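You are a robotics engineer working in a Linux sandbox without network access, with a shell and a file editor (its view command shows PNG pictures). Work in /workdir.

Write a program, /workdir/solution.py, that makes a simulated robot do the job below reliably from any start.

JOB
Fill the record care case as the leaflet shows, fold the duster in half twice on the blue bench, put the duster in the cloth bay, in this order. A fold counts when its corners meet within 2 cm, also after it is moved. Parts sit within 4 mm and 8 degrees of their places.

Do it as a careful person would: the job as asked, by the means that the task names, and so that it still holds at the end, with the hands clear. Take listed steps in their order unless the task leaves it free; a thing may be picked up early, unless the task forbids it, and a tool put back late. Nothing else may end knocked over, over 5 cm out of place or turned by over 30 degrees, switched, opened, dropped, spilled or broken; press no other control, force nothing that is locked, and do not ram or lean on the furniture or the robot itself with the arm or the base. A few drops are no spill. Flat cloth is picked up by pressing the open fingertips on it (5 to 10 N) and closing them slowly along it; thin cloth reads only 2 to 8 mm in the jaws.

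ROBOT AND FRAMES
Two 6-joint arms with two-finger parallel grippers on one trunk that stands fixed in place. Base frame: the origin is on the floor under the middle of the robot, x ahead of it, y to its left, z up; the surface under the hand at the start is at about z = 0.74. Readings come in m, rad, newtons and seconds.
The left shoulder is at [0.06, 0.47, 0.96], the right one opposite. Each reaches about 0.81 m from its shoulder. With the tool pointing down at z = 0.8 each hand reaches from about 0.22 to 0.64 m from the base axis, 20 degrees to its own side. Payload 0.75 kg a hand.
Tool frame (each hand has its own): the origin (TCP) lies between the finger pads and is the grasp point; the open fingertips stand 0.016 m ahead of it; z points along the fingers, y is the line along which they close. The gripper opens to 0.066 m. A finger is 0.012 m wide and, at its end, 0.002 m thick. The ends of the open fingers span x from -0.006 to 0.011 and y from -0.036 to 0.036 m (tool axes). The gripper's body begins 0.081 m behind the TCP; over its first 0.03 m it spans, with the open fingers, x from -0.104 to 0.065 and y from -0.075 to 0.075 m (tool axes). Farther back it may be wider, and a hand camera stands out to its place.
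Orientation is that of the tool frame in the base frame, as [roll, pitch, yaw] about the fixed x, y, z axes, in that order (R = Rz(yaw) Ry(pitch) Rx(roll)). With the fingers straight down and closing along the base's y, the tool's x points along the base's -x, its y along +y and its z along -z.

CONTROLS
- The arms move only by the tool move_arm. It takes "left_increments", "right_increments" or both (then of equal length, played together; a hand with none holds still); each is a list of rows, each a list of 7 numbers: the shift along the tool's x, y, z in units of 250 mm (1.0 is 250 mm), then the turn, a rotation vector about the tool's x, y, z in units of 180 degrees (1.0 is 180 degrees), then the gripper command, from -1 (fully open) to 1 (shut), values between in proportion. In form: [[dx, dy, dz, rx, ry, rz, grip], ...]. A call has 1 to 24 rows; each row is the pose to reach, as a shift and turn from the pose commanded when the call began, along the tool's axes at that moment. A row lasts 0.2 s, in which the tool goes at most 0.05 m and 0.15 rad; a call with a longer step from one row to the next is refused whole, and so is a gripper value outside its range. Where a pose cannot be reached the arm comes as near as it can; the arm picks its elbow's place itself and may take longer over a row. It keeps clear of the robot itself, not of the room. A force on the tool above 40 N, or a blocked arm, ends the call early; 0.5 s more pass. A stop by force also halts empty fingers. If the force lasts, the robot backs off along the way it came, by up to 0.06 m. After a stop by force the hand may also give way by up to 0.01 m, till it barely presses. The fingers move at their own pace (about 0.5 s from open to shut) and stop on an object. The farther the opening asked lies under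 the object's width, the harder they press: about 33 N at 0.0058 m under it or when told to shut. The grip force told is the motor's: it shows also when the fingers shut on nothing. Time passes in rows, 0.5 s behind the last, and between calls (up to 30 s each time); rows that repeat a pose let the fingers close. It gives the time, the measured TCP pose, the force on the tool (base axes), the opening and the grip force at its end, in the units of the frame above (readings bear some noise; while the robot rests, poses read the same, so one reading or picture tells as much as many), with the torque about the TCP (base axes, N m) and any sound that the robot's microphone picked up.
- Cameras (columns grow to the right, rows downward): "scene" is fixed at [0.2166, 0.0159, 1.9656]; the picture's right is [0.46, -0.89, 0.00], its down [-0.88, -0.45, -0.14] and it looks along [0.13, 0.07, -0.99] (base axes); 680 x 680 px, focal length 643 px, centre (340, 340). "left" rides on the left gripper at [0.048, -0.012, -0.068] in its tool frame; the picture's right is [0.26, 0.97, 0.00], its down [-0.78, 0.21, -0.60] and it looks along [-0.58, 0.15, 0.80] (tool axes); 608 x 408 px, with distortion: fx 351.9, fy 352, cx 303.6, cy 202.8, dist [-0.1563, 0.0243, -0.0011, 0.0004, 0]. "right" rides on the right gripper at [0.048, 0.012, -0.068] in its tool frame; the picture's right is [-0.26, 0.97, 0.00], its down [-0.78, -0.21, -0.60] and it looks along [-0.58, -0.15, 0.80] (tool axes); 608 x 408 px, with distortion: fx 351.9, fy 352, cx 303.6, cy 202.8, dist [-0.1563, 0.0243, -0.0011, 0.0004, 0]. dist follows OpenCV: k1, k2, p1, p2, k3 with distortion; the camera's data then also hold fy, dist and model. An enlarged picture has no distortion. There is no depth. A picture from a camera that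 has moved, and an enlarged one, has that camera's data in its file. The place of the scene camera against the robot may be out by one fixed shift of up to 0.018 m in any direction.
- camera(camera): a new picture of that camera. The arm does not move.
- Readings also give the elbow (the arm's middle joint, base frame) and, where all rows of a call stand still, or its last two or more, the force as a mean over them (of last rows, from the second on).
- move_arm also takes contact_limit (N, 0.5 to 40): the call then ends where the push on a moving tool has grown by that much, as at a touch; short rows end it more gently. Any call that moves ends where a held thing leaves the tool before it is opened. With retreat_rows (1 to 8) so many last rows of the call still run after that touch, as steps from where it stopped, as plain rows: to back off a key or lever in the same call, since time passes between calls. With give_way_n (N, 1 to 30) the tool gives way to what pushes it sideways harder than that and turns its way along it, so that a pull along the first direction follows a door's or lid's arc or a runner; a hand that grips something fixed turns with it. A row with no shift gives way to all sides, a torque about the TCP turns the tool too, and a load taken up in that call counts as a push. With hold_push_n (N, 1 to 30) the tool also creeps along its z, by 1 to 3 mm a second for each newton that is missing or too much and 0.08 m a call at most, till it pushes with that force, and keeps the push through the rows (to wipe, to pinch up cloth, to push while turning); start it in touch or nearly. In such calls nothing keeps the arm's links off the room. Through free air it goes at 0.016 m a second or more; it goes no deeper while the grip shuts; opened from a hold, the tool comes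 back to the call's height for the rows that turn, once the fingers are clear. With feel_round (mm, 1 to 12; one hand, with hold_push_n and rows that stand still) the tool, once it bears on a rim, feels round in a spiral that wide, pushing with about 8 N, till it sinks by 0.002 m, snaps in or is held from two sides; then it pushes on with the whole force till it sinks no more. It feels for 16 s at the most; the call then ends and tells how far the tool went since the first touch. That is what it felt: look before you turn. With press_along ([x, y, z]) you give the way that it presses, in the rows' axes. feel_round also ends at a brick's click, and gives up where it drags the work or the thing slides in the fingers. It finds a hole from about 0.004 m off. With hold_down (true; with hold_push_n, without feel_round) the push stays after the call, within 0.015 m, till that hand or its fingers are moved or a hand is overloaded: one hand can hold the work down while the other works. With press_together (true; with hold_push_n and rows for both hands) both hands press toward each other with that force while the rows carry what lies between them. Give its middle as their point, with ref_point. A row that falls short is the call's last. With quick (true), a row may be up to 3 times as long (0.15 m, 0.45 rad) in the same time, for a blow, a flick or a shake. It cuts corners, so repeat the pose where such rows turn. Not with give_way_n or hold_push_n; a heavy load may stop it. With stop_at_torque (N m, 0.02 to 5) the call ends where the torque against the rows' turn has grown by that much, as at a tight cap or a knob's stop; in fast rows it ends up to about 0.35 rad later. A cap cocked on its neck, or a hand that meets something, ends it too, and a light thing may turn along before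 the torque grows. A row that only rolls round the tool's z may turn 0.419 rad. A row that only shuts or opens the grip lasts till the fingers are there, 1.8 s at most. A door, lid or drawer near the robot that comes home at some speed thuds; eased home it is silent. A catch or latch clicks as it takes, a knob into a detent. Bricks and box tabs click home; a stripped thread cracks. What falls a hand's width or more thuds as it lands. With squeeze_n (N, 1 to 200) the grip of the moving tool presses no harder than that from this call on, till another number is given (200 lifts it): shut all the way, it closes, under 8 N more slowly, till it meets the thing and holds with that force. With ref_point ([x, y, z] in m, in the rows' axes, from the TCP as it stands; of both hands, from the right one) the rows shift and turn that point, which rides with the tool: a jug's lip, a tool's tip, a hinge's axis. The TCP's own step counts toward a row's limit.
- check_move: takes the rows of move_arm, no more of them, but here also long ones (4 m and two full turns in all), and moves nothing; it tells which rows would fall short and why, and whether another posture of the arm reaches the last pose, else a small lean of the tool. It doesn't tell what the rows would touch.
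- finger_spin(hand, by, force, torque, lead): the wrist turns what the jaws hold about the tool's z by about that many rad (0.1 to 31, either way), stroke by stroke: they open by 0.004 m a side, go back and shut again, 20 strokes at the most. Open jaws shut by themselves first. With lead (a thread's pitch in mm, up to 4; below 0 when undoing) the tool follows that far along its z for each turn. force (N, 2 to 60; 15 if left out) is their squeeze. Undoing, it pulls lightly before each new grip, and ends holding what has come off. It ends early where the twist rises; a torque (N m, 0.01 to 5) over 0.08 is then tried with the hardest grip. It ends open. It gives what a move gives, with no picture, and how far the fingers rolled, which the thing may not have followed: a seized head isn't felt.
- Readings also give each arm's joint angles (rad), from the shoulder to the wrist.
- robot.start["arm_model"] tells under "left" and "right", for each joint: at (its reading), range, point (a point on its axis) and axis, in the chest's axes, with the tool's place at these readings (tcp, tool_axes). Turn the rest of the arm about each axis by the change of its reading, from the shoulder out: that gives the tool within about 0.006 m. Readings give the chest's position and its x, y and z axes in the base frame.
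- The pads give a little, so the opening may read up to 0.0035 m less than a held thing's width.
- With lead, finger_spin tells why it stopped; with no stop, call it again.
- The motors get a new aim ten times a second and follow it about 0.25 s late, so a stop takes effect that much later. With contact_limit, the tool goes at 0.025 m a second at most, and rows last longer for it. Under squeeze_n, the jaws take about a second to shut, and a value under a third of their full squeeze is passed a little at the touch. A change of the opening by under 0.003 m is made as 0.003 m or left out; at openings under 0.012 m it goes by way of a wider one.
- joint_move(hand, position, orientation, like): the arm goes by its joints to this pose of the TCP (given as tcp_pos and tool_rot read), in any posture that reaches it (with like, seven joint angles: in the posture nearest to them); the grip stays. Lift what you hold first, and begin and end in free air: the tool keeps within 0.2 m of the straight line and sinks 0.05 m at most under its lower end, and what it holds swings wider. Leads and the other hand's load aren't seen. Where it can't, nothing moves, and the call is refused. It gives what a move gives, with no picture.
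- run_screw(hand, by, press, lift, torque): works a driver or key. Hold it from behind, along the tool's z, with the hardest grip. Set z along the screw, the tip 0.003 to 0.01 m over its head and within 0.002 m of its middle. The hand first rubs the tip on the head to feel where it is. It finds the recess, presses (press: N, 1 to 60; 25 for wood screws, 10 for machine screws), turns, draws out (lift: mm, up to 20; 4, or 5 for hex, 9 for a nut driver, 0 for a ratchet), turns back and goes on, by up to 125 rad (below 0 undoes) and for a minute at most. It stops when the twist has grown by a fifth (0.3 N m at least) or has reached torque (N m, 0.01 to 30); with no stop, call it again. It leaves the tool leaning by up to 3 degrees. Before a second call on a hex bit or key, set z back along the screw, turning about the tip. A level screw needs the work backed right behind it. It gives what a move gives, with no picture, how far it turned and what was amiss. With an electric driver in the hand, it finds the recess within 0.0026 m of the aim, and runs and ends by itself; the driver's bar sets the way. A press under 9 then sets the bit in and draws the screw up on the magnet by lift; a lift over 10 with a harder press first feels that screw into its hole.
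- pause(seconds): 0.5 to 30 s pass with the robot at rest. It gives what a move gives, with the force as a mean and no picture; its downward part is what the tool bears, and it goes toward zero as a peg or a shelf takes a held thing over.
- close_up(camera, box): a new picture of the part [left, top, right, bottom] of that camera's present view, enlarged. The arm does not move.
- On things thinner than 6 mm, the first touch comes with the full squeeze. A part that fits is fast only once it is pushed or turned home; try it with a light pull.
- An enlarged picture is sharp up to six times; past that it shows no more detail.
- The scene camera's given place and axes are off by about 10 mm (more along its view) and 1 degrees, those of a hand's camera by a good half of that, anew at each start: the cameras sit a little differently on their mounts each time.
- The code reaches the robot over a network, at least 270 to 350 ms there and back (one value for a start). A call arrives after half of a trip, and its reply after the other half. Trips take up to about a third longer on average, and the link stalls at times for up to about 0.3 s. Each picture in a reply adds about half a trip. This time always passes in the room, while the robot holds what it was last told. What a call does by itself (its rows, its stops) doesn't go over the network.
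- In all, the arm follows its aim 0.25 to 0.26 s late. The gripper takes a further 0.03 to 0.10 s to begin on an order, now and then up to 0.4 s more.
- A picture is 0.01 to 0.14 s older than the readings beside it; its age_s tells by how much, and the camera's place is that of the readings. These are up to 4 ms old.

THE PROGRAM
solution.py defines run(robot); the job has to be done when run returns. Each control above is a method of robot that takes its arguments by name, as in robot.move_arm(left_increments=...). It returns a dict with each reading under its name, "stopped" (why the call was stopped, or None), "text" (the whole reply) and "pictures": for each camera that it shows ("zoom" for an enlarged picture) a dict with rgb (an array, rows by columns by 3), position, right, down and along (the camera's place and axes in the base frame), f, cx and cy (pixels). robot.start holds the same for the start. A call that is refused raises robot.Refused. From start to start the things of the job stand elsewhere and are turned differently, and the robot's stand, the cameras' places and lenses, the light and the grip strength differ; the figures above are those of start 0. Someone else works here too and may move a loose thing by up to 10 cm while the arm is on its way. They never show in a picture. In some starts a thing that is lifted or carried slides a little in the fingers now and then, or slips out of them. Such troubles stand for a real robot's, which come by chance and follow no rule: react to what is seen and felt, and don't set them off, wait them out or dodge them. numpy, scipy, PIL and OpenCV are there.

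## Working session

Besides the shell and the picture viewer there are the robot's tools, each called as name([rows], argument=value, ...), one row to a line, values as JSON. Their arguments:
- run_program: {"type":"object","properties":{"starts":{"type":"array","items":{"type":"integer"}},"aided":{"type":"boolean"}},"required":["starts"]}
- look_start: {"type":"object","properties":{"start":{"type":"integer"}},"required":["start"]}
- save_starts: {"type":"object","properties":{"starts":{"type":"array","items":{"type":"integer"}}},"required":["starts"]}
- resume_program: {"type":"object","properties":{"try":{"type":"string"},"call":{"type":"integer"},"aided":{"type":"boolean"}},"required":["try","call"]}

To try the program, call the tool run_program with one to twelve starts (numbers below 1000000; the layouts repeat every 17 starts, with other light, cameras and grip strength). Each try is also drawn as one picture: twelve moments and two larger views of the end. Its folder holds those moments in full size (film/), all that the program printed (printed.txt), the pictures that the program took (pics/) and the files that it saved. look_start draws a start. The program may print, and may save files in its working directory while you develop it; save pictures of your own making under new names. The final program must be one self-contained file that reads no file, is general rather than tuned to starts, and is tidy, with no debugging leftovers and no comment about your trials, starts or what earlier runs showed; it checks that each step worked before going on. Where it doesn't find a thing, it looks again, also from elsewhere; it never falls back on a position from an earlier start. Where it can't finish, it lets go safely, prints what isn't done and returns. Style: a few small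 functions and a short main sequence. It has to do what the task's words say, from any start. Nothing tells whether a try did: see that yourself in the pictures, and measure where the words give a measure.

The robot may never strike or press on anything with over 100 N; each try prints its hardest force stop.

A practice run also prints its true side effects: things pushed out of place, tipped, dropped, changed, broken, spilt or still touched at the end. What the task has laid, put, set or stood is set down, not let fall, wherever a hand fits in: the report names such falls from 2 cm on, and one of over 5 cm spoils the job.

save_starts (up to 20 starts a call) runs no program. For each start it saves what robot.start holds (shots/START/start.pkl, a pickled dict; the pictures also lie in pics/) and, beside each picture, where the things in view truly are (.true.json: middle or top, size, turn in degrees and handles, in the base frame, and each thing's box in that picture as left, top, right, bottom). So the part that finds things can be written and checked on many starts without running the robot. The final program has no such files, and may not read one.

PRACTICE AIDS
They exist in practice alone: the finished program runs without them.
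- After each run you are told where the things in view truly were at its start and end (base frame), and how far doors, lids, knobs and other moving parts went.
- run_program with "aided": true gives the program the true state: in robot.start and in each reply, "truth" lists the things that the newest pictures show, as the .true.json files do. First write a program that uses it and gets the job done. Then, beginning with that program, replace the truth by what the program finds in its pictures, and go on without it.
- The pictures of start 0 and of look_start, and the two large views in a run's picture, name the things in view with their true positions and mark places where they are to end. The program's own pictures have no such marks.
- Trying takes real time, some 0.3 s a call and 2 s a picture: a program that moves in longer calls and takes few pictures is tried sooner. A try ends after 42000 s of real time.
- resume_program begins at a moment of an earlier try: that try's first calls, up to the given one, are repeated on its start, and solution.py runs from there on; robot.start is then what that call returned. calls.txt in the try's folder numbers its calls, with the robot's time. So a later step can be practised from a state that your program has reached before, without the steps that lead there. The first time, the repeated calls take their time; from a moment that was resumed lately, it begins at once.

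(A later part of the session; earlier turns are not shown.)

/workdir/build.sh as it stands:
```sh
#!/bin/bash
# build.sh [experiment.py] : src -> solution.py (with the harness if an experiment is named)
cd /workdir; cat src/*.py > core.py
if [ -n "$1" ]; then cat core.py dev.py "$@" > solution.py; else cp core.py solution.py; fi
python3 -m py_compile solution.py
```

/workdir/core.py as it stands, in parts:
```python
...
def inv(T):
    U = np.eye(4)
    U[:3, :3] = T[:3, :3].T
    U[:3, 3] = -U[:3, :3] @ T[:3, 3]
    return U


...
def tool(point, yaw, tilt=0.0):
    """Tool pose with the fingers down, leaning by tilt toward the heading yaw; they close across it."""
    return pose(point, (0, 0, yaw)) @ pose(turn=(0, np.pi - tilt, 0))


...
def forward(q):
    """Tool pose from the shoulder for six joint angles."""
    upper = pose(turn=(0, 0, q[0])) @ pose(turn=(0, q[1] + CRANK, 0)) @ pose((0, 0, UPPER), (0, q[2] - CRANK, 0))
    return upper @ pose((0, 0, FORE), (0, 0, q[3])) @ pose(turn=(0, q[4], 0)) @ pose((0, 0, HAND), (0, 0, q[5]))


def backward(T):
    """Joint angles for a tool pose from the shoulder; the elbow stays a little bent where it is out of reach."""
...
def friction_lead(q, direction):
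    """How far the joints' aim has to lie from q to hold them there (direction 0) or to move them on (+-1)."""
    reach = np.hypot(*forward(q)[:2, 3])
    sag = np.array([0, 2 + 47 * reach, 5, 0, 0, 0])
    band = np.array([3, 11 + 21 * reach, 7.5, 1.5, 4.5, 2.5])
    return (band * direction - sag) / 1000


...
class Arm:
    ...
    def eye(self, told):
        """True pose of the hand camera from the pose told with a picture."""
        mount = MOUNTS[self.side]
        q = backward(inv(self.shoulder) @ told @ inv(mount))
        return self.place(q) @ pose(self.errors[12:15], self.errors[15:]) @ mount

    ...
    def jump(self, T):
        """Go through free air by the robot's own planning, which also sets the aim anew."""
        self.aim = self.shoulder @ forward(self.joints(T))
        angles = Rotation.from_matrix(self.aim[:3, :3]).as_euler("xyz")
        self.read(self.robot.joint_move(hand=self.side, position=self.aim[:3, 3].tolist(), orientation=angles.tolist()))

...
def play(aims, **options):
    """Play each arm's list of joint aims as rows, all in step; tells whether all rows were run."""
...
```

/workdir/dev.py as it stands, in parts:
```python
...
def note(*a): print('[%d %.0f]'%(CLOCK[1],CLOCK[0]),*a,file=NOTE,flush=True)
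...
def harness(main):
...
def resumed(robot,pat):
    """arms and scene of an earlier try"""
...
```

View /workdir/v/a.png

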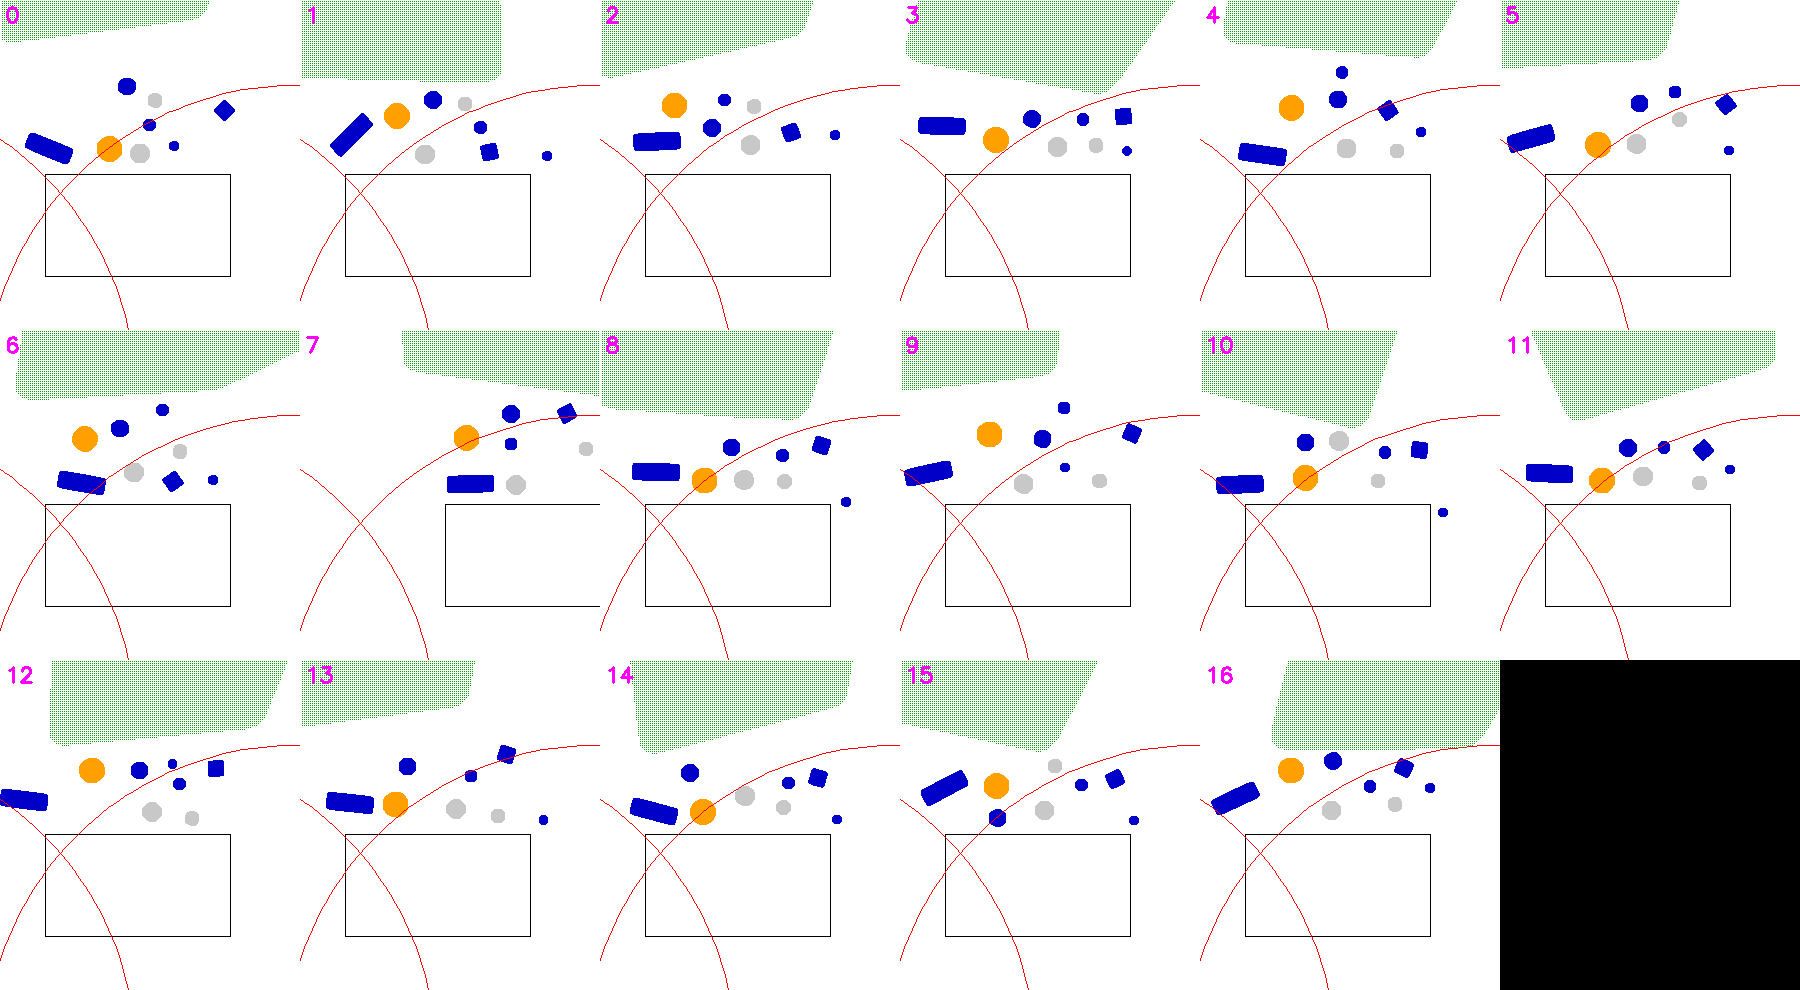

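```bash
cd /workdir && ls -d runs/02* && tail -5 runs/026*/calls.txt && tail -25 runs/026*/notes.txt | cut -c1-220; grep -n "REPLY" runs/02[0-5]*/notes.txt | cut -c1-330 | head -20
```

```text
runs/020_start9
runs/021_start9
runs/022_start9
runs/023_start9
runs/024_start25
runs/025_start25
runs/026_start25
251 385.7 s move_arm
252 386.7 s move_arm
253 387.7 s move_arm
254 388.8 s move_arm
255 389.9 s move_arm
[140 333] 0.58 2 -1 -3:-1 -5:-1 -7:-7 -9:-11 -11:-4 -13:-3 True
[150 344] 0.58 4 1 0:-1 2:-1 3:2 5:2 6:4 8:4 9:1 11:8 12:14 True
[164 358] 0.58 4 -1 -8:1 -9:-1 -11:0 -12:-3 -14:-3 -15:-3 -17:-12 -18:-12 -20:-12 True
[169 369] 1 [-2. -1. -0.] [ -1. -62.  -8.  -0.   1.  -1.] [ 1. -1.  1.  1.  9.  1.] [ 1.1  1.  -7.2] 0.0255
[170 370] 2 [-4. -2.  0.] [ -0. -68. -11.  -2.  -3.  -1.] [ 0. -2.  1.  2. 23.  0.] [ 0.8  1.1 -9.8] 0.0255
[171 371] 3 [-4. -3.  1.] [ -0. -74. -11.  -3.  -2.   0.] [ 0. -3. -3.  3. 32. -2.] [-0.2  0.1 -9.7] 0.0255
[172 372] 4 [-4. -3.  6.] [  0. -74. -13.  -3.   1.   0.] [ -0. -10.  -4.   3.  40.  -2.] [  4.    3.4 -10.7] 0.0255
[173 373] 5 [-4. -3. 11.] [ -0. -76.  -8.  -1.  -6.  -3.] [  0. -14. -14.   2.  58.   0.] [ -3.   -1.6 -10.6] 0.0255
[174 374] 6 [-4. -3. 16.] [  0. -73. -14.  -2.   3.  -1.] [ -0. -23. -13.   3.  60.  -2.] [  0.1   1.3 -11.9] 0.0255
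[175 375] 7 [-4. -3. 20.] [  0. -78.  -7.  -1.  -4.  -2.] [ -0. -24. -25.   2.  78.  -2.] [ -2.   -1.6 -11.4] 0.0255
[176 376] 8 [-4. -3. 26.] [ -1. -73. -15.   0.   0.  -3.] [  0. -34. -24.   2.  85.  -1.] [ -1.1  -0.2 -11.6] 0.0255
[177 378] 9 [-4. -3. 30.] [ -0. -74. -14.   0.   0.  -3.] [  0. -39. -31.   2.  97.  -1.] [ -2.2  -2.9 -11.7] 0.0255
[178 378] 10 [-4. -3. 35.] [ -0. -72. -17.   1.   1.  -7.] [  0. -45. -35.   1. 108.   2.] [ -2.8  -1.  -11.6] 0.0255
[179 380] 11 [-4. -3. 40.] [ -0. -71. -19.   1.   0.  -7.] [  0. -51. -41.   1. 121.   2.] [ -1.6  -1.4 -10.7] 0.0255
[180 381] 12 [-3. -3. 45.] [  0. -75. -13.  -1.  -1.  -5.] [ -0. -52. -56.   4. 135.  -1.] [ -1.2  -0.8 -10.2] 0.0255
[181 382] 13 [-3. -3. 50.] [  0. -76. -11.   1.  -3.  -6.] [ -0. -54. -67.   2. 151.  -1.] [ -1.7  -0.7 -11.5] 0.0255
[182 383] 14 [-3. -2. 57.] [  0. -71. -12.  -1.  -2.  -3.] [ -0. -62. -76.   4. 163.  -4.] [ 9.7  7.8 -8.5] 0.0255
[183 384] 15 [-3. -3. 61.] [ -0. -69. -23.   1.   7.  -1.] [  0. -68. -76.   2. 168.  -6.] [ -1.1  -1.2 -11.2] 0.0255
[184 385] 16 [-2. -2. 66.] [ -0. -72. -16.   1.   3.  -1.] [ -0. -68. -95.   2. 186.  -8.] [ -1.4  -1.2 -12.5] 0.0255
[185 386] 17 [-3. -2. 71.] [ -0. -69. -22.   1.   7.  -1.] [   0.  -72. -101.    2.  197.   -8.] [ -1.6  -1.1 -10.5] 0.0255
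[186 387] 18 [-3. -3. 76.] [ -0. -68. -25.   1.   9.  -3.] [  -0.  -76. -111.    2.  210.   -7.] [ -1.3  -0.7 -11.2] 0.0255
[187 388] 19 [-2. -2. 82.] [ -0. -68. -21.   1.   8.  -4.] [  -0.  -76. -130.    3.  227.   -6.] [ -1.8  -2.7 -10.8] 0.0255
[188 389] 20 [-2. -2. 86.] [ -0. -69. -22.   2.   7.  -5.] [  -0.  -76. -144.    2.  244.   -6.] [ -1.8  -0.8 -10.8] 0.0255
[189 390] 21 [-2. -2. 92.] [  0. -69. -18.   0.   6.  -5.] [  -0.  -76. -165.    4.  261.   -7.] [ -2.7  -1.4 -11. ] 0.0255
[189 390] cpu 0.425372302
runs/020_start9/notes.txt:59:[63 137] REPLY move_arm stopped in row 5 (right hand): the force on the tool passed its limit at 40 N (the readings are from after the stop); the commanded pose is now the measured one ['stops so far: 1, the hardest at 40 N', 'stopped in row 5 (right hand): the force on the tool passed its limit at 4
runs/020_start9/notes.txt:61:[65 144] REPLY move_arm None ['stops so far: 1, the hardest at 40 N']
runs/020_start9/notes.txt:62:[66 146] REPLY move_arm None ['stops so far: 1, the hardest at 40 N']
runs/020_start9/notes.txt:64:[67 148] REPLY move_arm None ['stops so far: 1, the hardest at 40 N']
runs/020_start9/notes.txt:66:[68 150] REPLY move_arm None ['stops so far: 1, the hardest at 40 N']
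runs/020_start9/notes.txt:68:[69 152] REPLY move_arm None ['stops so far: 1, the hardest at 40 N']
runs/020_start9/notes.txt:70:[70 155] REPLY move_arm None ['stops so far: 1, the hardest at 40 N']
runs/020_start9/notes.txt:72:[71 160] REPLY move_arm None ['stops so far: 1, the hardest at 40 N']
runs/020_start9/notes.txt:73:[72 163] REPLY move_arm None ['stops so far: 1, the hardest at 40 N']
runs/022_start9/notes.txt:4:[3 139] REPLY move_arm stopped in row 3 (right hand): the force on the tool passed its limit at 40 N (the readings are from after the stop); the commanded pose is now the measured one ['stopped in row 3 (right hand): the force on the tool passed its limit at 40 N (the readings are from after the stop)
runs/022_start9/notes.txt:6:[4 141] REPLY move_arm stopped in row 5 (right hand): the force on the tool passed its limit at 40 N (the readings are from after the stop); the commanded pose is now the measured one ['stopped in row 5 (right hand): the force on the tool passed its limit at 40 N (the readings are from after the stop)
runs/022_start9/notes.txt:8:[5 143] REPLY move_arm stopped in row 5 (right hand): the force on the tool passed its limit at 40 N (the readings are from after the stop); the commanded pose is now the measured one ['stopped in row 5 (right hand): the force on the tool passed its limit at 40 N (the readings are from after the stop)
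runs/022_start9/notes.txt:10:[6 145] REPLY move_arm stopped in row 5 (right hand): the force on the tool passed its limit at 40 N (the readings are from after the stop); the commanded pose is now the measured one ['stopped in row 5 (right hand): the force on the tool passed its limit at 40 N (the readings are from after the stop
runs/022_start9/notes.txt:12:[7 147] REPLY move_arm stopped in row 5 (right hand): the force on the tool passed its limit at 40 N (the readings are from after the stop); the commanded pose is now the measured one ['stopped in row 5 (right hand): the force on the tool passed its limit at 40 N (the readings are from after the stop
runs/022_start9/notes.txt:14:[8 148] REPLY move_arm stopped in row 4 (right hand): the force on the tool passed its limit at 40 N (the readings are from after the stop); the commanded pose is now the measured one ['stopped in row 4 (right hand): the force on the tool passed its limit at 40 N (the readings are from after the stop
runs/022_start9/notes.txt:16:[9 150] REPLY move_arm stopped in row 6 (right hand): the force on the tool passed its limit at 40 N (the readings are from after the stop); the commanded pose is now the measured one ['stopped in row 6 (right hand): the force on the tool passed its limit at 40 N (the readings are from after the stop
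runs/022_start9/notes.txt:18:[10 152] REPLY move_arm stopped in row 7 (right hand): the arm was blocked; the commanded pose is now the measured one ['stopped in row 7 (right hand): the arm was blocked; the commanded pose is now the measured one']
runs/022_start9/notes.txt:20:[11 154] REPLY move_arm stopped in row 6 (right hand): the force on the tool passed its limit at 40 N (the readings are from after the stop); the commanded pose is now the measured one ['stopped in row 6 (right hand): the force on the tool passed its limit at 40 N (the readings are from after the sto
runs/023_start9/notes.txt:8:[13 156] REPLY move_arm stopped in row 2 (right hand): the force on the tool passed its limit at 40 N (the readings are from after the stop); the commanded pose is now the measured one ['stopped in row 2 (right hand): the force on the tool passed its limit at 40 N (the readings are from after the stop
runs/024_start25/notes.txt:10:[67 184] REPLY move_arm stopped in row 8 (right hand): the arm was blocked; the commanded pose is now the measured one ['stopped in row 8 (right hand): the arm was blocked; the commanded pose is now the measured one']
```

```bash
cd /workdir && cat > e15.py <<'E'
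def main(robot):
    S,L,R=resumed(robot,'026'); R.aim=R.shoulder@forward(R.q+np.array([0,-69,-18,0,6,-5])/1000)
    def lag(): return (backward(inv(R.shoulder)@R.aim)-R.q)*1000
    def ramp(j,s,step,n,tag=''):
        base=backward(inv(R.shoulder)@R.aim); q0=R.q; out=[]
        for k in range(1,n):
            ok=play({R:[base+s*k*step*np.eye(6)[j]]}); out.append((lag()[j],(R.q-q0)[j]*1000,*R.force))
            if not ok: note('stop',out[-2:]); break
        o=np.array(out); mv=o[np.abs(o[:,1])>4]
        note(tag,'j',j,'s',s,'lag %.0f +-%.0f'%(mv[:,0].mean(),mv[:,0].std()) if len(mv) else 'none %.0f'%o[-1,0],'peak %.0f'%(s*(s*o[:,0]).max()),'model %.0f'%(friction_lead(R.q,s)[j]*1000),'F',o[-1,2:].round(),ok); return ok
    for r,t,z in ((0.45,0.0,-0.08),(0.55,0.4,-0.05),(0.66,0.85,-0.05),(0.72,0.95,-0.03)):
        R.jump(tool(R.shoulder[:3,3]+(r*np.cos(0.3),r*np.sin(0.3),z+0.03),0.3,t)); note('r',r,'q',R.q,'lag',lag().round(),R.opening)
        for j,step,n in ((4,0.004,12),(2,0.005,13),(1,0.008,14)):
            for s in (1,-1):
                if not ramp(j,s,step,n,tag=r): break
run=harness(main)
E
./build.sh e15.py
```

```text
(no output)
```

resume_program(try="026_start25", call=255)

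```text
start 25: the program ran to its end; ended at 390 s after 0 calls; force stops 0; side effects: rk weight is still touched; picture: runs/027_start25/film.png
truly, at the start (base frame, m): wash bottle middle [0.616, -0.142, 0.788], turned -70.0 degrees; stylus fluid bottle middle [0.6, -0.244, 0.771], turned -57.0 degrees; stylus brush middle [0.507, -0.371, 0.761], turned -93.0 degrees; record weight middle [0.55, -0.088, 0.762], turned -85.0 degrees; single adapter middle [0.551, -0.167, 0.754], turned -82.0 degrees; bubble level middle [0.548, -0.248, 0.753], turned -85.0 degrees; record brush middle [0.567, 0.009, 0.755], turned -91.0 degrees; spare stylus pod middle [0.62, -0.322, 0.756], turned -108.0 degrees; duster middle [0.47, 0.271, 0.742], its own corners [[0.301, 0.39, 0.741], [0.341, 0.115, 0.741], [0.637, 0.146, 0.741], [0.594, 0.438, 0.741]], 98% lying open; blue bench top [0.625, 0.1, 0.74], turned -90.0 degrees; cloth bay top [0.4, -0.071, 0.746], turned -90.0 degrees; record care case middle [0.4, -0.155, 0.755], turned -90.0 degrees
truly, at the end (base frame, m): wash bottle middle [0.616, -0.142, 0.788], turned -70.0 degrees; stylus fluid bottle middle [0.6, -0.244, 0.771], turned -57.0 degrees; stylus brush middle [0.507, -0.371, 0.761], turned -93.0 degrees; record weight middle [0.548, -0.09, 0.856], turned -86.0 degrees; single adapter middle [0.551, -0.167, 0.754], turned -82.0 degrees; record brush middle [0.567, 0.009, 0.755], turned -91.0 degrees; spare stylus pod middle [0.62, -0.322, 0.756], turned -108.0 degrees; duster middle [0.47, 0.271, 0.742], its own corners [[0.301, 0.39, 0.741], [0.341, 0.115, 0.741], [0.637, 0.146, 0.741], [0.594, 0.438, 0.741]], 98% lying open; blue bench top [0.625, 0.1, 0.74], turned -90.0 degrees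; cloth bay top [0.4, -0.071, 0.746], turned -90.0 degrees; leaflet middle [0.765, -0.087, 0.873], turned -93.0 degrees; record care case middle [0.4, -0.155, 0.755], turned -90.0 degrees
Traceback (most recent call last):
  File "solution.py", line 1122, in run
    try: main(spy)
         ~~~~^^^^^
  File "solution.py", line 1162, in main
    S,L,R=resumed(robot,'026'); R.aim=R.shoulder@forward(R.q+np.array([0,-69,-18,0,6,-5])/1000)
          ~~~~~~~^^^^^^^^^^^^^
  File "solution.py", line 1155, in resumed
    S=Scene.__new__(Scene); S.robot=robot; S.places={}; S.case=KEEP['case']=D['keep']['case']; v=D['views'][0]
                                                                                                 ~~~~~~~~~~^^^
IndexError: list index out of range
```

```bash
cd /workdir && cut -c1-200 $(ls -d runs/* | tail -1)/notes.txt
```

```text
[0 0] Traceback (most recent call last):
  File "solution.py", line 1122, in run
    try: main(spy)
         ~~~~^^^^^
  File "solution.py", line 1162, in main
    S,L,R=resumed(robot,'026'); R.aim=R.shoulder@forward(R.q+np.array([0,-69,-18,0,6,-5])/1000)
          ~~~~~~~^^^^^^^^^^^^^
  File "solution.py", line 1155, in resumed
    S=Scene.__new__(Scene); S.robot=robot; S.places={}; S.case=KEEP['case']=D['keep']['case']; v=D['views'][0]
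                                                                                                 ~~~~~~~~~~^^^
IndexError: list index out of range

[0 0] cpu 0.006012852000000013
```

```bash
cd /workdir && sed -i "s/resumed(robot,'026')/resumed(robot,'024')/" e15.py && ./build.sh e15.py
```

```text
(no output)
```

resume_program(try="026_start25", call=255)

```text
start 25: the program ran to its end; ended at 695 s after 292 calls; force stops 1, the hardest at 43 N; side effects: rk weight is still touched; picture: runs/028_start25/film.png
truly, at the start (base frame, m): wash bottle middle [0.616, -0.142, 0.788], turned -70.0 degrees; stylus fluid bottle middle [0.6, -0.244, 0.771], turned -57.0 degrees; stylus brush middle [0.507, -0.371, 0.761], turned -93.0 degrees; record weight middle [0.55, -0.088, 0.762], turned -85.0 degrees; single adapter middle [0.551, -0.167, 0.754], turned -82.0 degrees; bubble level middle [0.548, -0.248, 0.753], turned -85.0 degrees; record brush middle [0.567, 0.009, 0.755], turned -91.0 degrees; spare stylus pod middle [0.62, -0.322, 0.756], turned -108.0 degrees; duster middle [0.47, 0.271, 0.742], its own corners [[0.301, 0.39, 0.741], [0.341, 0.115, 0.741], [0.637, 0.146, 0.741], [0.594, 0.438, 0.741]], 98% lying open; blue bench top [0.625, 0.1, 0.74], turned -90.0 degrees; cloth bay top [0.4, -0.071, 0.746], turned -90.0 degrees; record care case middle [0.4, -0.155, 0.755], turned -90.0 degrees
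truly, at the end (base frame, m): wash bottle middle [0.616, -0.142, 0.788], turned -70.0 degrees; stylus fluid bottle middle [0.6, -0.244, 0.771], turned -57.0 degrees; stylus brush middle [0.507, -0.371, 0.761], turned -93.0 degrees; record weight middle [0.739, -0.281, 0.851], turned -92.0 degrees; single adapter middle [0.551, -0.167, 0.754], turned -82.0 degrees; bubble level middle [0.548, -0.248, 0.753], turned -85.0 degrees; record brush middle [0.567, 0.009, 0.755], turned -91.0 degrees; spare stylus pod middle [0.62, -0.322, 0.756], turned -108.0 degrees; duster middle [0.47, 0.271, 0.742], its own corners [[0.301, 0.39, 0.741], [0.341, 0.115, 0.741], [0.637, 0.146, 0.741], [0.594, 0.438, 0.741]], 98% lying open; blue bench top [0.625, 0.1, 0.74], turned -90.0 degrees; cloth bay top [0.4, -0.071, 0.746], turned -90.0 degrees; leaflet middle [0.795, -0.086, 0.873], turned -85.0 degrees; record care case middle [0.4, -0.155, 0.755], turned -90.0 degrees
```

```bash
cd /workdir && cut -c1-200 $(ls -d runs/* | tail -1)/notes.txt
```

```text
[1 391] REPLY joint_move stopped (right hand): the force on the tool passed its limit at 43 N (the readings are from after the stop); the commanded pose is now the measured one ['stopped (right hand):
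[1 391] r 0.45 q [0.5843 0.9135 0.7975 0.0002 1.3367 0.1321] lag [-335. -561.  805.   34. -128. -154.] 0.0253
[12 403] 0.45 j 4 s 1 lag -131 +-3 peak -124 model 4 F [13.  8.  0.] True
[23 414] 0.45 j 4 s -1 lag -140 +-4 peak -149 model -4 F [ 0.  0. -2.] True
[35 427] 0.45 j 2 s 1 lag 822 +-6 peak 836 model 2 F [-5. -4. -5.] True
[47 439] 0.45 j 2 s -1 lag 818 +-4 peak 811 model -12 F [-2. -1. -3.] True
[60 453] 0.45 j 1 s 1 lag -589 +-20 peak -560 model -6 F [-25. -16.  -3.] True
[73 466] 0.45 j 1 s -1 lag -632 +-16 peak -656 model -53 F [24. 17. -6.] True
[74 468] r 0.55 q [ 0.2551  0.4686  1.4618  0.0349  0.9024 -0.0211] lag [ -5. -61.   4.   9. -11.  -5.] 0.025
[85 479] 0.55 j 4 s 1 lag 1 +-3 peak 6 model 4 F [-0. -0. -8.] True
[96 490] 0.55 j 4 s -1 lag -9 +-2 peak -13 model -4 F [ 1.  1. -7.] True
[108 503] 0.55 j 2 s 1 lag -1 +-2 peak 1 model 2 F [10.  2. -3.] True
[120 515] 0.55 j 2 s -1 lag -14 +-2 peak -18 model -12 F [-7. -2. -8.] True
[133 529] 0.55 j 1 s 1 lag -11 +-2 peak -8 model -5 F [-4. -2. -0.] True
[146 542] 0.55 j 1 s -1 lag -59 +-2 peak -61 model -49 F [ 9.  2. -9.] True
[147 544] r 0.66 q [ 0.2515  0.6043  1.3619  0.0745  0.3959 -0.0568] lag [  1. -13. -25.  -1. -10.   7.] 0.025
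[158 555] 0.66 j 4 s 1 lag -0 +-3 peak 5 model 4 F [-5. -0. -3.] True
[169 566] 0.66 j 4 s -1 lag -13 +-3 peak -18 model -4 F [-5. -2. -2.] True
[181 579] 0.66 j 2 s 1 lag -2 +-1 peak 1 model 2 F [ 1.  0. -2.] True
[193 591] 0.66 j 2 s -1 lag -20 +-3 peak -25 model -12 F [-14.  -4.  -6.] True
[206 604] 0.66 j 1 s 1 lag -14 +-2 peak -13 model -7 F [-4. -0.  1.] True
[219 618] 0.66 j 1 s -1 lag -66 +-2 peak -70 model -56 F [  9.   2. -10.] True
[220 619] r 0.72 q [ 0.2519  0.7818  1.0291  0.0694  0.4436 -0.0416] lag [  2. -12. -30.  -2.   2.   1.] 0.025
[231 631] 0.72 j 4 s 1 lag -1 +-4 peak 6 model 4 F [-10.  -2.  -3.] True
[242 642] 0.72 j 4 s -1 lag -14 +-4 peak -22 model -4 F [-1. -2. -2.] True
[254 655] 0.72 j 2 s 1 lag -10 +-2 peak -6 model 2 F [ 2.  0. -1.] True
[266 667] 0.72 j 2 s -1 lag -28 +-3 peak -31 model -12 F [-3. -0. -2.] True
[279 681] 0.72 j 1 s 1 lag -8 +-1 peak -6 model -9 F [-1. -0. -0.] True
[292 695] 0.72 j 1 s -1 lag -106 +-0 peak -106 model -60 F [ 3.  1. -2.] True
[292 695] cpu 0.6397984830000001
```

```bash
cd /workdir && cat > e15.py <<'E'
def main(robot):
    S,L,R=resumed(robot,'024'); R.aim=R.shoulder@forward(R.q+np.array([0,-69,-18,0,6,-5])/1000)
    def lag(): return (backward(inv(R.shoulder)@R.aim)-R.q)*1000
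    def ramp(j,s,step,n,tag=''):
        base=backward(inv(R.shoulder)@R.aim); q0=R.q; out=[]
        for k in range(1,n):
            ok=play({R:[base+s*k*step*np.eye(6)[j]]}); out.append((lag()[j],(R.q-q0)[j]*1000,*R.force))
            if not ok: note('stop',out[-2:]); break
            if abs(out[-1][1])>25: break
        o=np.array(out); mv=o[np.abs(o[:,1])>4]
        note(tag,'j',j,'s',s,'lag %.0f +-%.0f'%(mv[:,0].mean(),mv[:,0].std()) if len(mv) else 'none %.0f'%o[-1,0],'peak %.0f'%(s*(s*o[:,0]).max()),'model %.0f'%(friction_lead(R.q,s)[j]*1000),'F',o[-1,2:].round(),ok); return ok
    base=backward(inv(R.shoulder)@R.aim); play({R:[base-k*np.array([0.07,0,0,0,0,0]) for k in range(1,12)]})
    for r,t,z in ((0.65,0.6,-0.1),(0.68,0.7,-0.11),(0.70,0.8,-0.12),(0.72,0.9,-0.12),(0.74,0.95,-0.12)):
        R.jump(tool(R.shoulder[:3,3]+(r*np.cos(0.15),-r*np.sin(0.15),z),-0.15,t)); note('r',r,'q',R.q,'lag',lag().round(),R.opening,R.told[2,3])
        for j,s,step,n in ((1,1,0.006,22),(2,-1,0.004,20),(1,-1,0.007,26)):
            if not ramp(j,s,step,n,tag=r): break
run=harness(main)
E
./build.sh e15.py
```

```text
(no output)
```

resume_program(try="026_start25", call=255)

```text
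start 25: the program ran to its end; ended at 557 s after 155 calls; force stops 4, the hardest at 40 N; side effects: rk weight is still touched; rk weight does not stay where it was left; picture: runs/029_start25/film.png
truly, at the start (base frame, m): wash bottle middle [0.616, -0.142, 0.788], turned -70.0 degrees; stylus fluid bottle middle [0.6, -0.244, 0.771], turned -57.0 degrees; stylus brush middle [0.507, -0.371, 0.761], turned -93.0 degrees; record weight middle [0.55, -0.088, 0.762], turned -85.0 degrees; single adapter middle [0.551, -0.167, 0.754], turned -82.0 degrees; bubble level middle [0.548, -0.248, 0.753], turned -85.0 degrees; record brush middle [0.567, 0.009, 0.755], turned -91.0 degrees; spare stylus pod middle [0.62, -0.322, 0.756], turned -108.0 degrees; duster middle [0.47, 0.271, 0.742], its own corners [[0.301, 0.39, 0.741], [0.341, 0.115, 0.741], [0.637, 0.146, 0.741], [0.594, 0.438, 0.741]], 98% lying open; blue bench top [0.625, 0.1, 0.74], turned -90.0 degrees; cloth bay top [0.4, -0.071, 0.746], turned -90.0 degrees; record care case middle [0.4, -0.155, 0.755], turned -90.0 degrees
truly, at the end (base frame, m): wash bottle middle [0.615, -0.142, 0.788], turned -71.0 degrees; stylus fluid bottle middle [0.6, -0.244, 0.771], turned -57.0 degrees; stylus brush middle [0.507, -0.371, 0.761], turned -93.0 degrees; record weight middle [0.785, -0.607, 0.792], turned -120.0 degrees; single adapter middle [0.551, -0.167, 0.754], turned -82.0 degrees; bubble level middle [0.548, -0.248, 0.753], turned -85.0 degrees; record brush middle [0.567, 0.009, 0.755], turned -91.0 degrees; spare stylus pod middle [0.62, -0.322, 0.756], turned -108.0 degrees; duster middle [0.47, 0.271, 0.742], its own corners [[0.301, 0.39, 0.741], [0.341, 0.115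, 0.741], [0.637, 0.146, 0.741], [0.594, 0.438, 0.741]], 98% lying open; blue bench top [0.625, 0.1, 0.74], turned -90.0 degrees; cloth bay top [0.4, -0.071, 0.746], turned -90.0 degrees
```

```bash
cd /workdir && cut -c1-200 $(ls -d runs/* | tail -1)/notes.txt
```

```text
[2 395] r 0.65 q [-0.2011  0.8416  1.1768  0.0585  0.6298 -0.0434] lag [ -3. -72.   4.   4. -14.  -0.] 0.0255 0.81
[16 409] 0.65 j 1 s 1 lag -19 +-4 peak -15 model -7 F [ 2.  0. -0.] True
[23 416] 0.65 j 2 s -1 lag -10 +-2 peak -13 model -12 F [-20.   4.  -2.] True
[33 427] 0.65 j 1 s -1 lag -70 +-2 peak -73 model -56 F [ 18.  -5. -10.] True
[34 428] r 0.68 q [-0.2043  0.8708  1.1177  0.0684  0.5277 -0.0492] lag [  1. -15. -24.   2. -11.  -1.] 0.0255 0.8244
[39 433] 0.68 j 1 s 1 lag -16 +-2 peak -15 model -8 F [-10.   2.  -1.] True
[48 443] 0.68 j 2 s -1 lag -20 +-3 peak -24 model -12 F [-19.   5.  -2.] True
[66 462] REPLY move_arm stopped in row 1 (right hand): the force on the tool passed its limit at 40 N (the readings are from after the stop); the commanded pose is now the measured one ['stopped in ro
[66 462] stop [(np.float64(-126.78988724010165), np.float64(-13.474148695583166), np.float64(22.2), np.float64(-5.5), np.float64(-19.0)), (np.float64(0.0), np.float64(-15.279999290671142), np.float64(
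[66 462] 0.68 j 1 s -1 lag -90 +-33 peak -127 model -59 F [-3. -0. -2.] False
[67 463] r 0.7 q [-0.202   0.9296  1.0714  0.0832  0.4004 -0.0644] lag [ -1. -14. -10.   3. -11.   0.] 0.0255 0.8195
[71 467] 0.7 j 1 s 1 lag -18 +-1 peak -17 model -9 F [-10.   3.  -1.] True
[81 477] 0.7 j 2 s -1 lag -21 +-1 peak -23 model -12 F [-18.   5.  -3.] True
[98 495] REPLY move_arm stopped in row 1 (right hand): the force on the tool passed its limit at 40 N (the readings are from after the stop); the commanded pose is now the measured one ['stopped in ro
[98 495] stop [(np.float64(-128.10176718507216), np.float64(-7.120802718316277), np.float64(23.9), np.float64(-4.7), np.float64(-21.0)), (np.float64(0.0), np.float64(-9.831823551995633), np.float64(-3
[98 495] 0.7 j 1 s -1 lag -96 +-40 peak -128 model -60 F [-3.  0. -2.] False
[99 497] r 0.72 q [-0.2012  0.9852  1.0267  0.1031  0.3063 -0.0784] lag [ -1. -16. -18.   6. -17.  -7.] 0.0253 0.8127
[103 501] 0.72 j 1 s 1 lag -18 +-1 peak -17 model -9 F [-17.   6.   0.] True
[111 509] 0.72 j 2 s -1 lag -19 +-3 peak -22 model -12 F [-20.   5.  -1.] True
[126 526] REPLY move_arm stopped in row 1 (right hand): the force on the tool passed its limit at 40 N (the readings are from after the stop); the commanded pose is now the measured one ['stopped in r
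[126 526] stop [(np.float64(-114.68905259839079), np.float64(-7.602587485951107), np.float64(28.7), np.float64(-6.3), np.float64(-18.8)), (np.float64(0.0), np.float64(-8.43942334408454), np.float64(-2
[126 526] 0.72 j 1 s -1 lag -85 +-43 peak -115 model -61 F [-2.  0. -1.] False
[127 527] r 0.74 q [-0.2026  1.064   0.9053  0.1198  0.3004 -0.0958] lag [  1. -18. -25. -11. -11.  12.] 0.0253 0.8091
[132 532] 0.74 j 1 s 1 lag -17 +-1 peak -15 model -10 F [-8.  1.  1.] True
[140 540] 0.74 j 2 s -1 lag -20 +-3 peak -24 model -12 F [-25.   5.   1.] True
[155 556] REPLY move_arm stopped in row 1 (right hand): the force on the tool passed its limit at 40 N (the readings are from after the stop); the commanded pose is now the measured one ['stopped in r
[155 556] stop [(np.float64(-115.35562509933617), np.float64(-6.661424956733608), np.float64(29.0), np.float64(-6.7), np.float64(-18.0)), (np.float64(0.0), np.float64(-6.454975282486952), np.float64(-
[155 556] 0.74 j 1 s -1 lag -75 +-53 peak -115 model -62 F [-3.  1. -1.] False
[155 556] cpu 0.445516122
```

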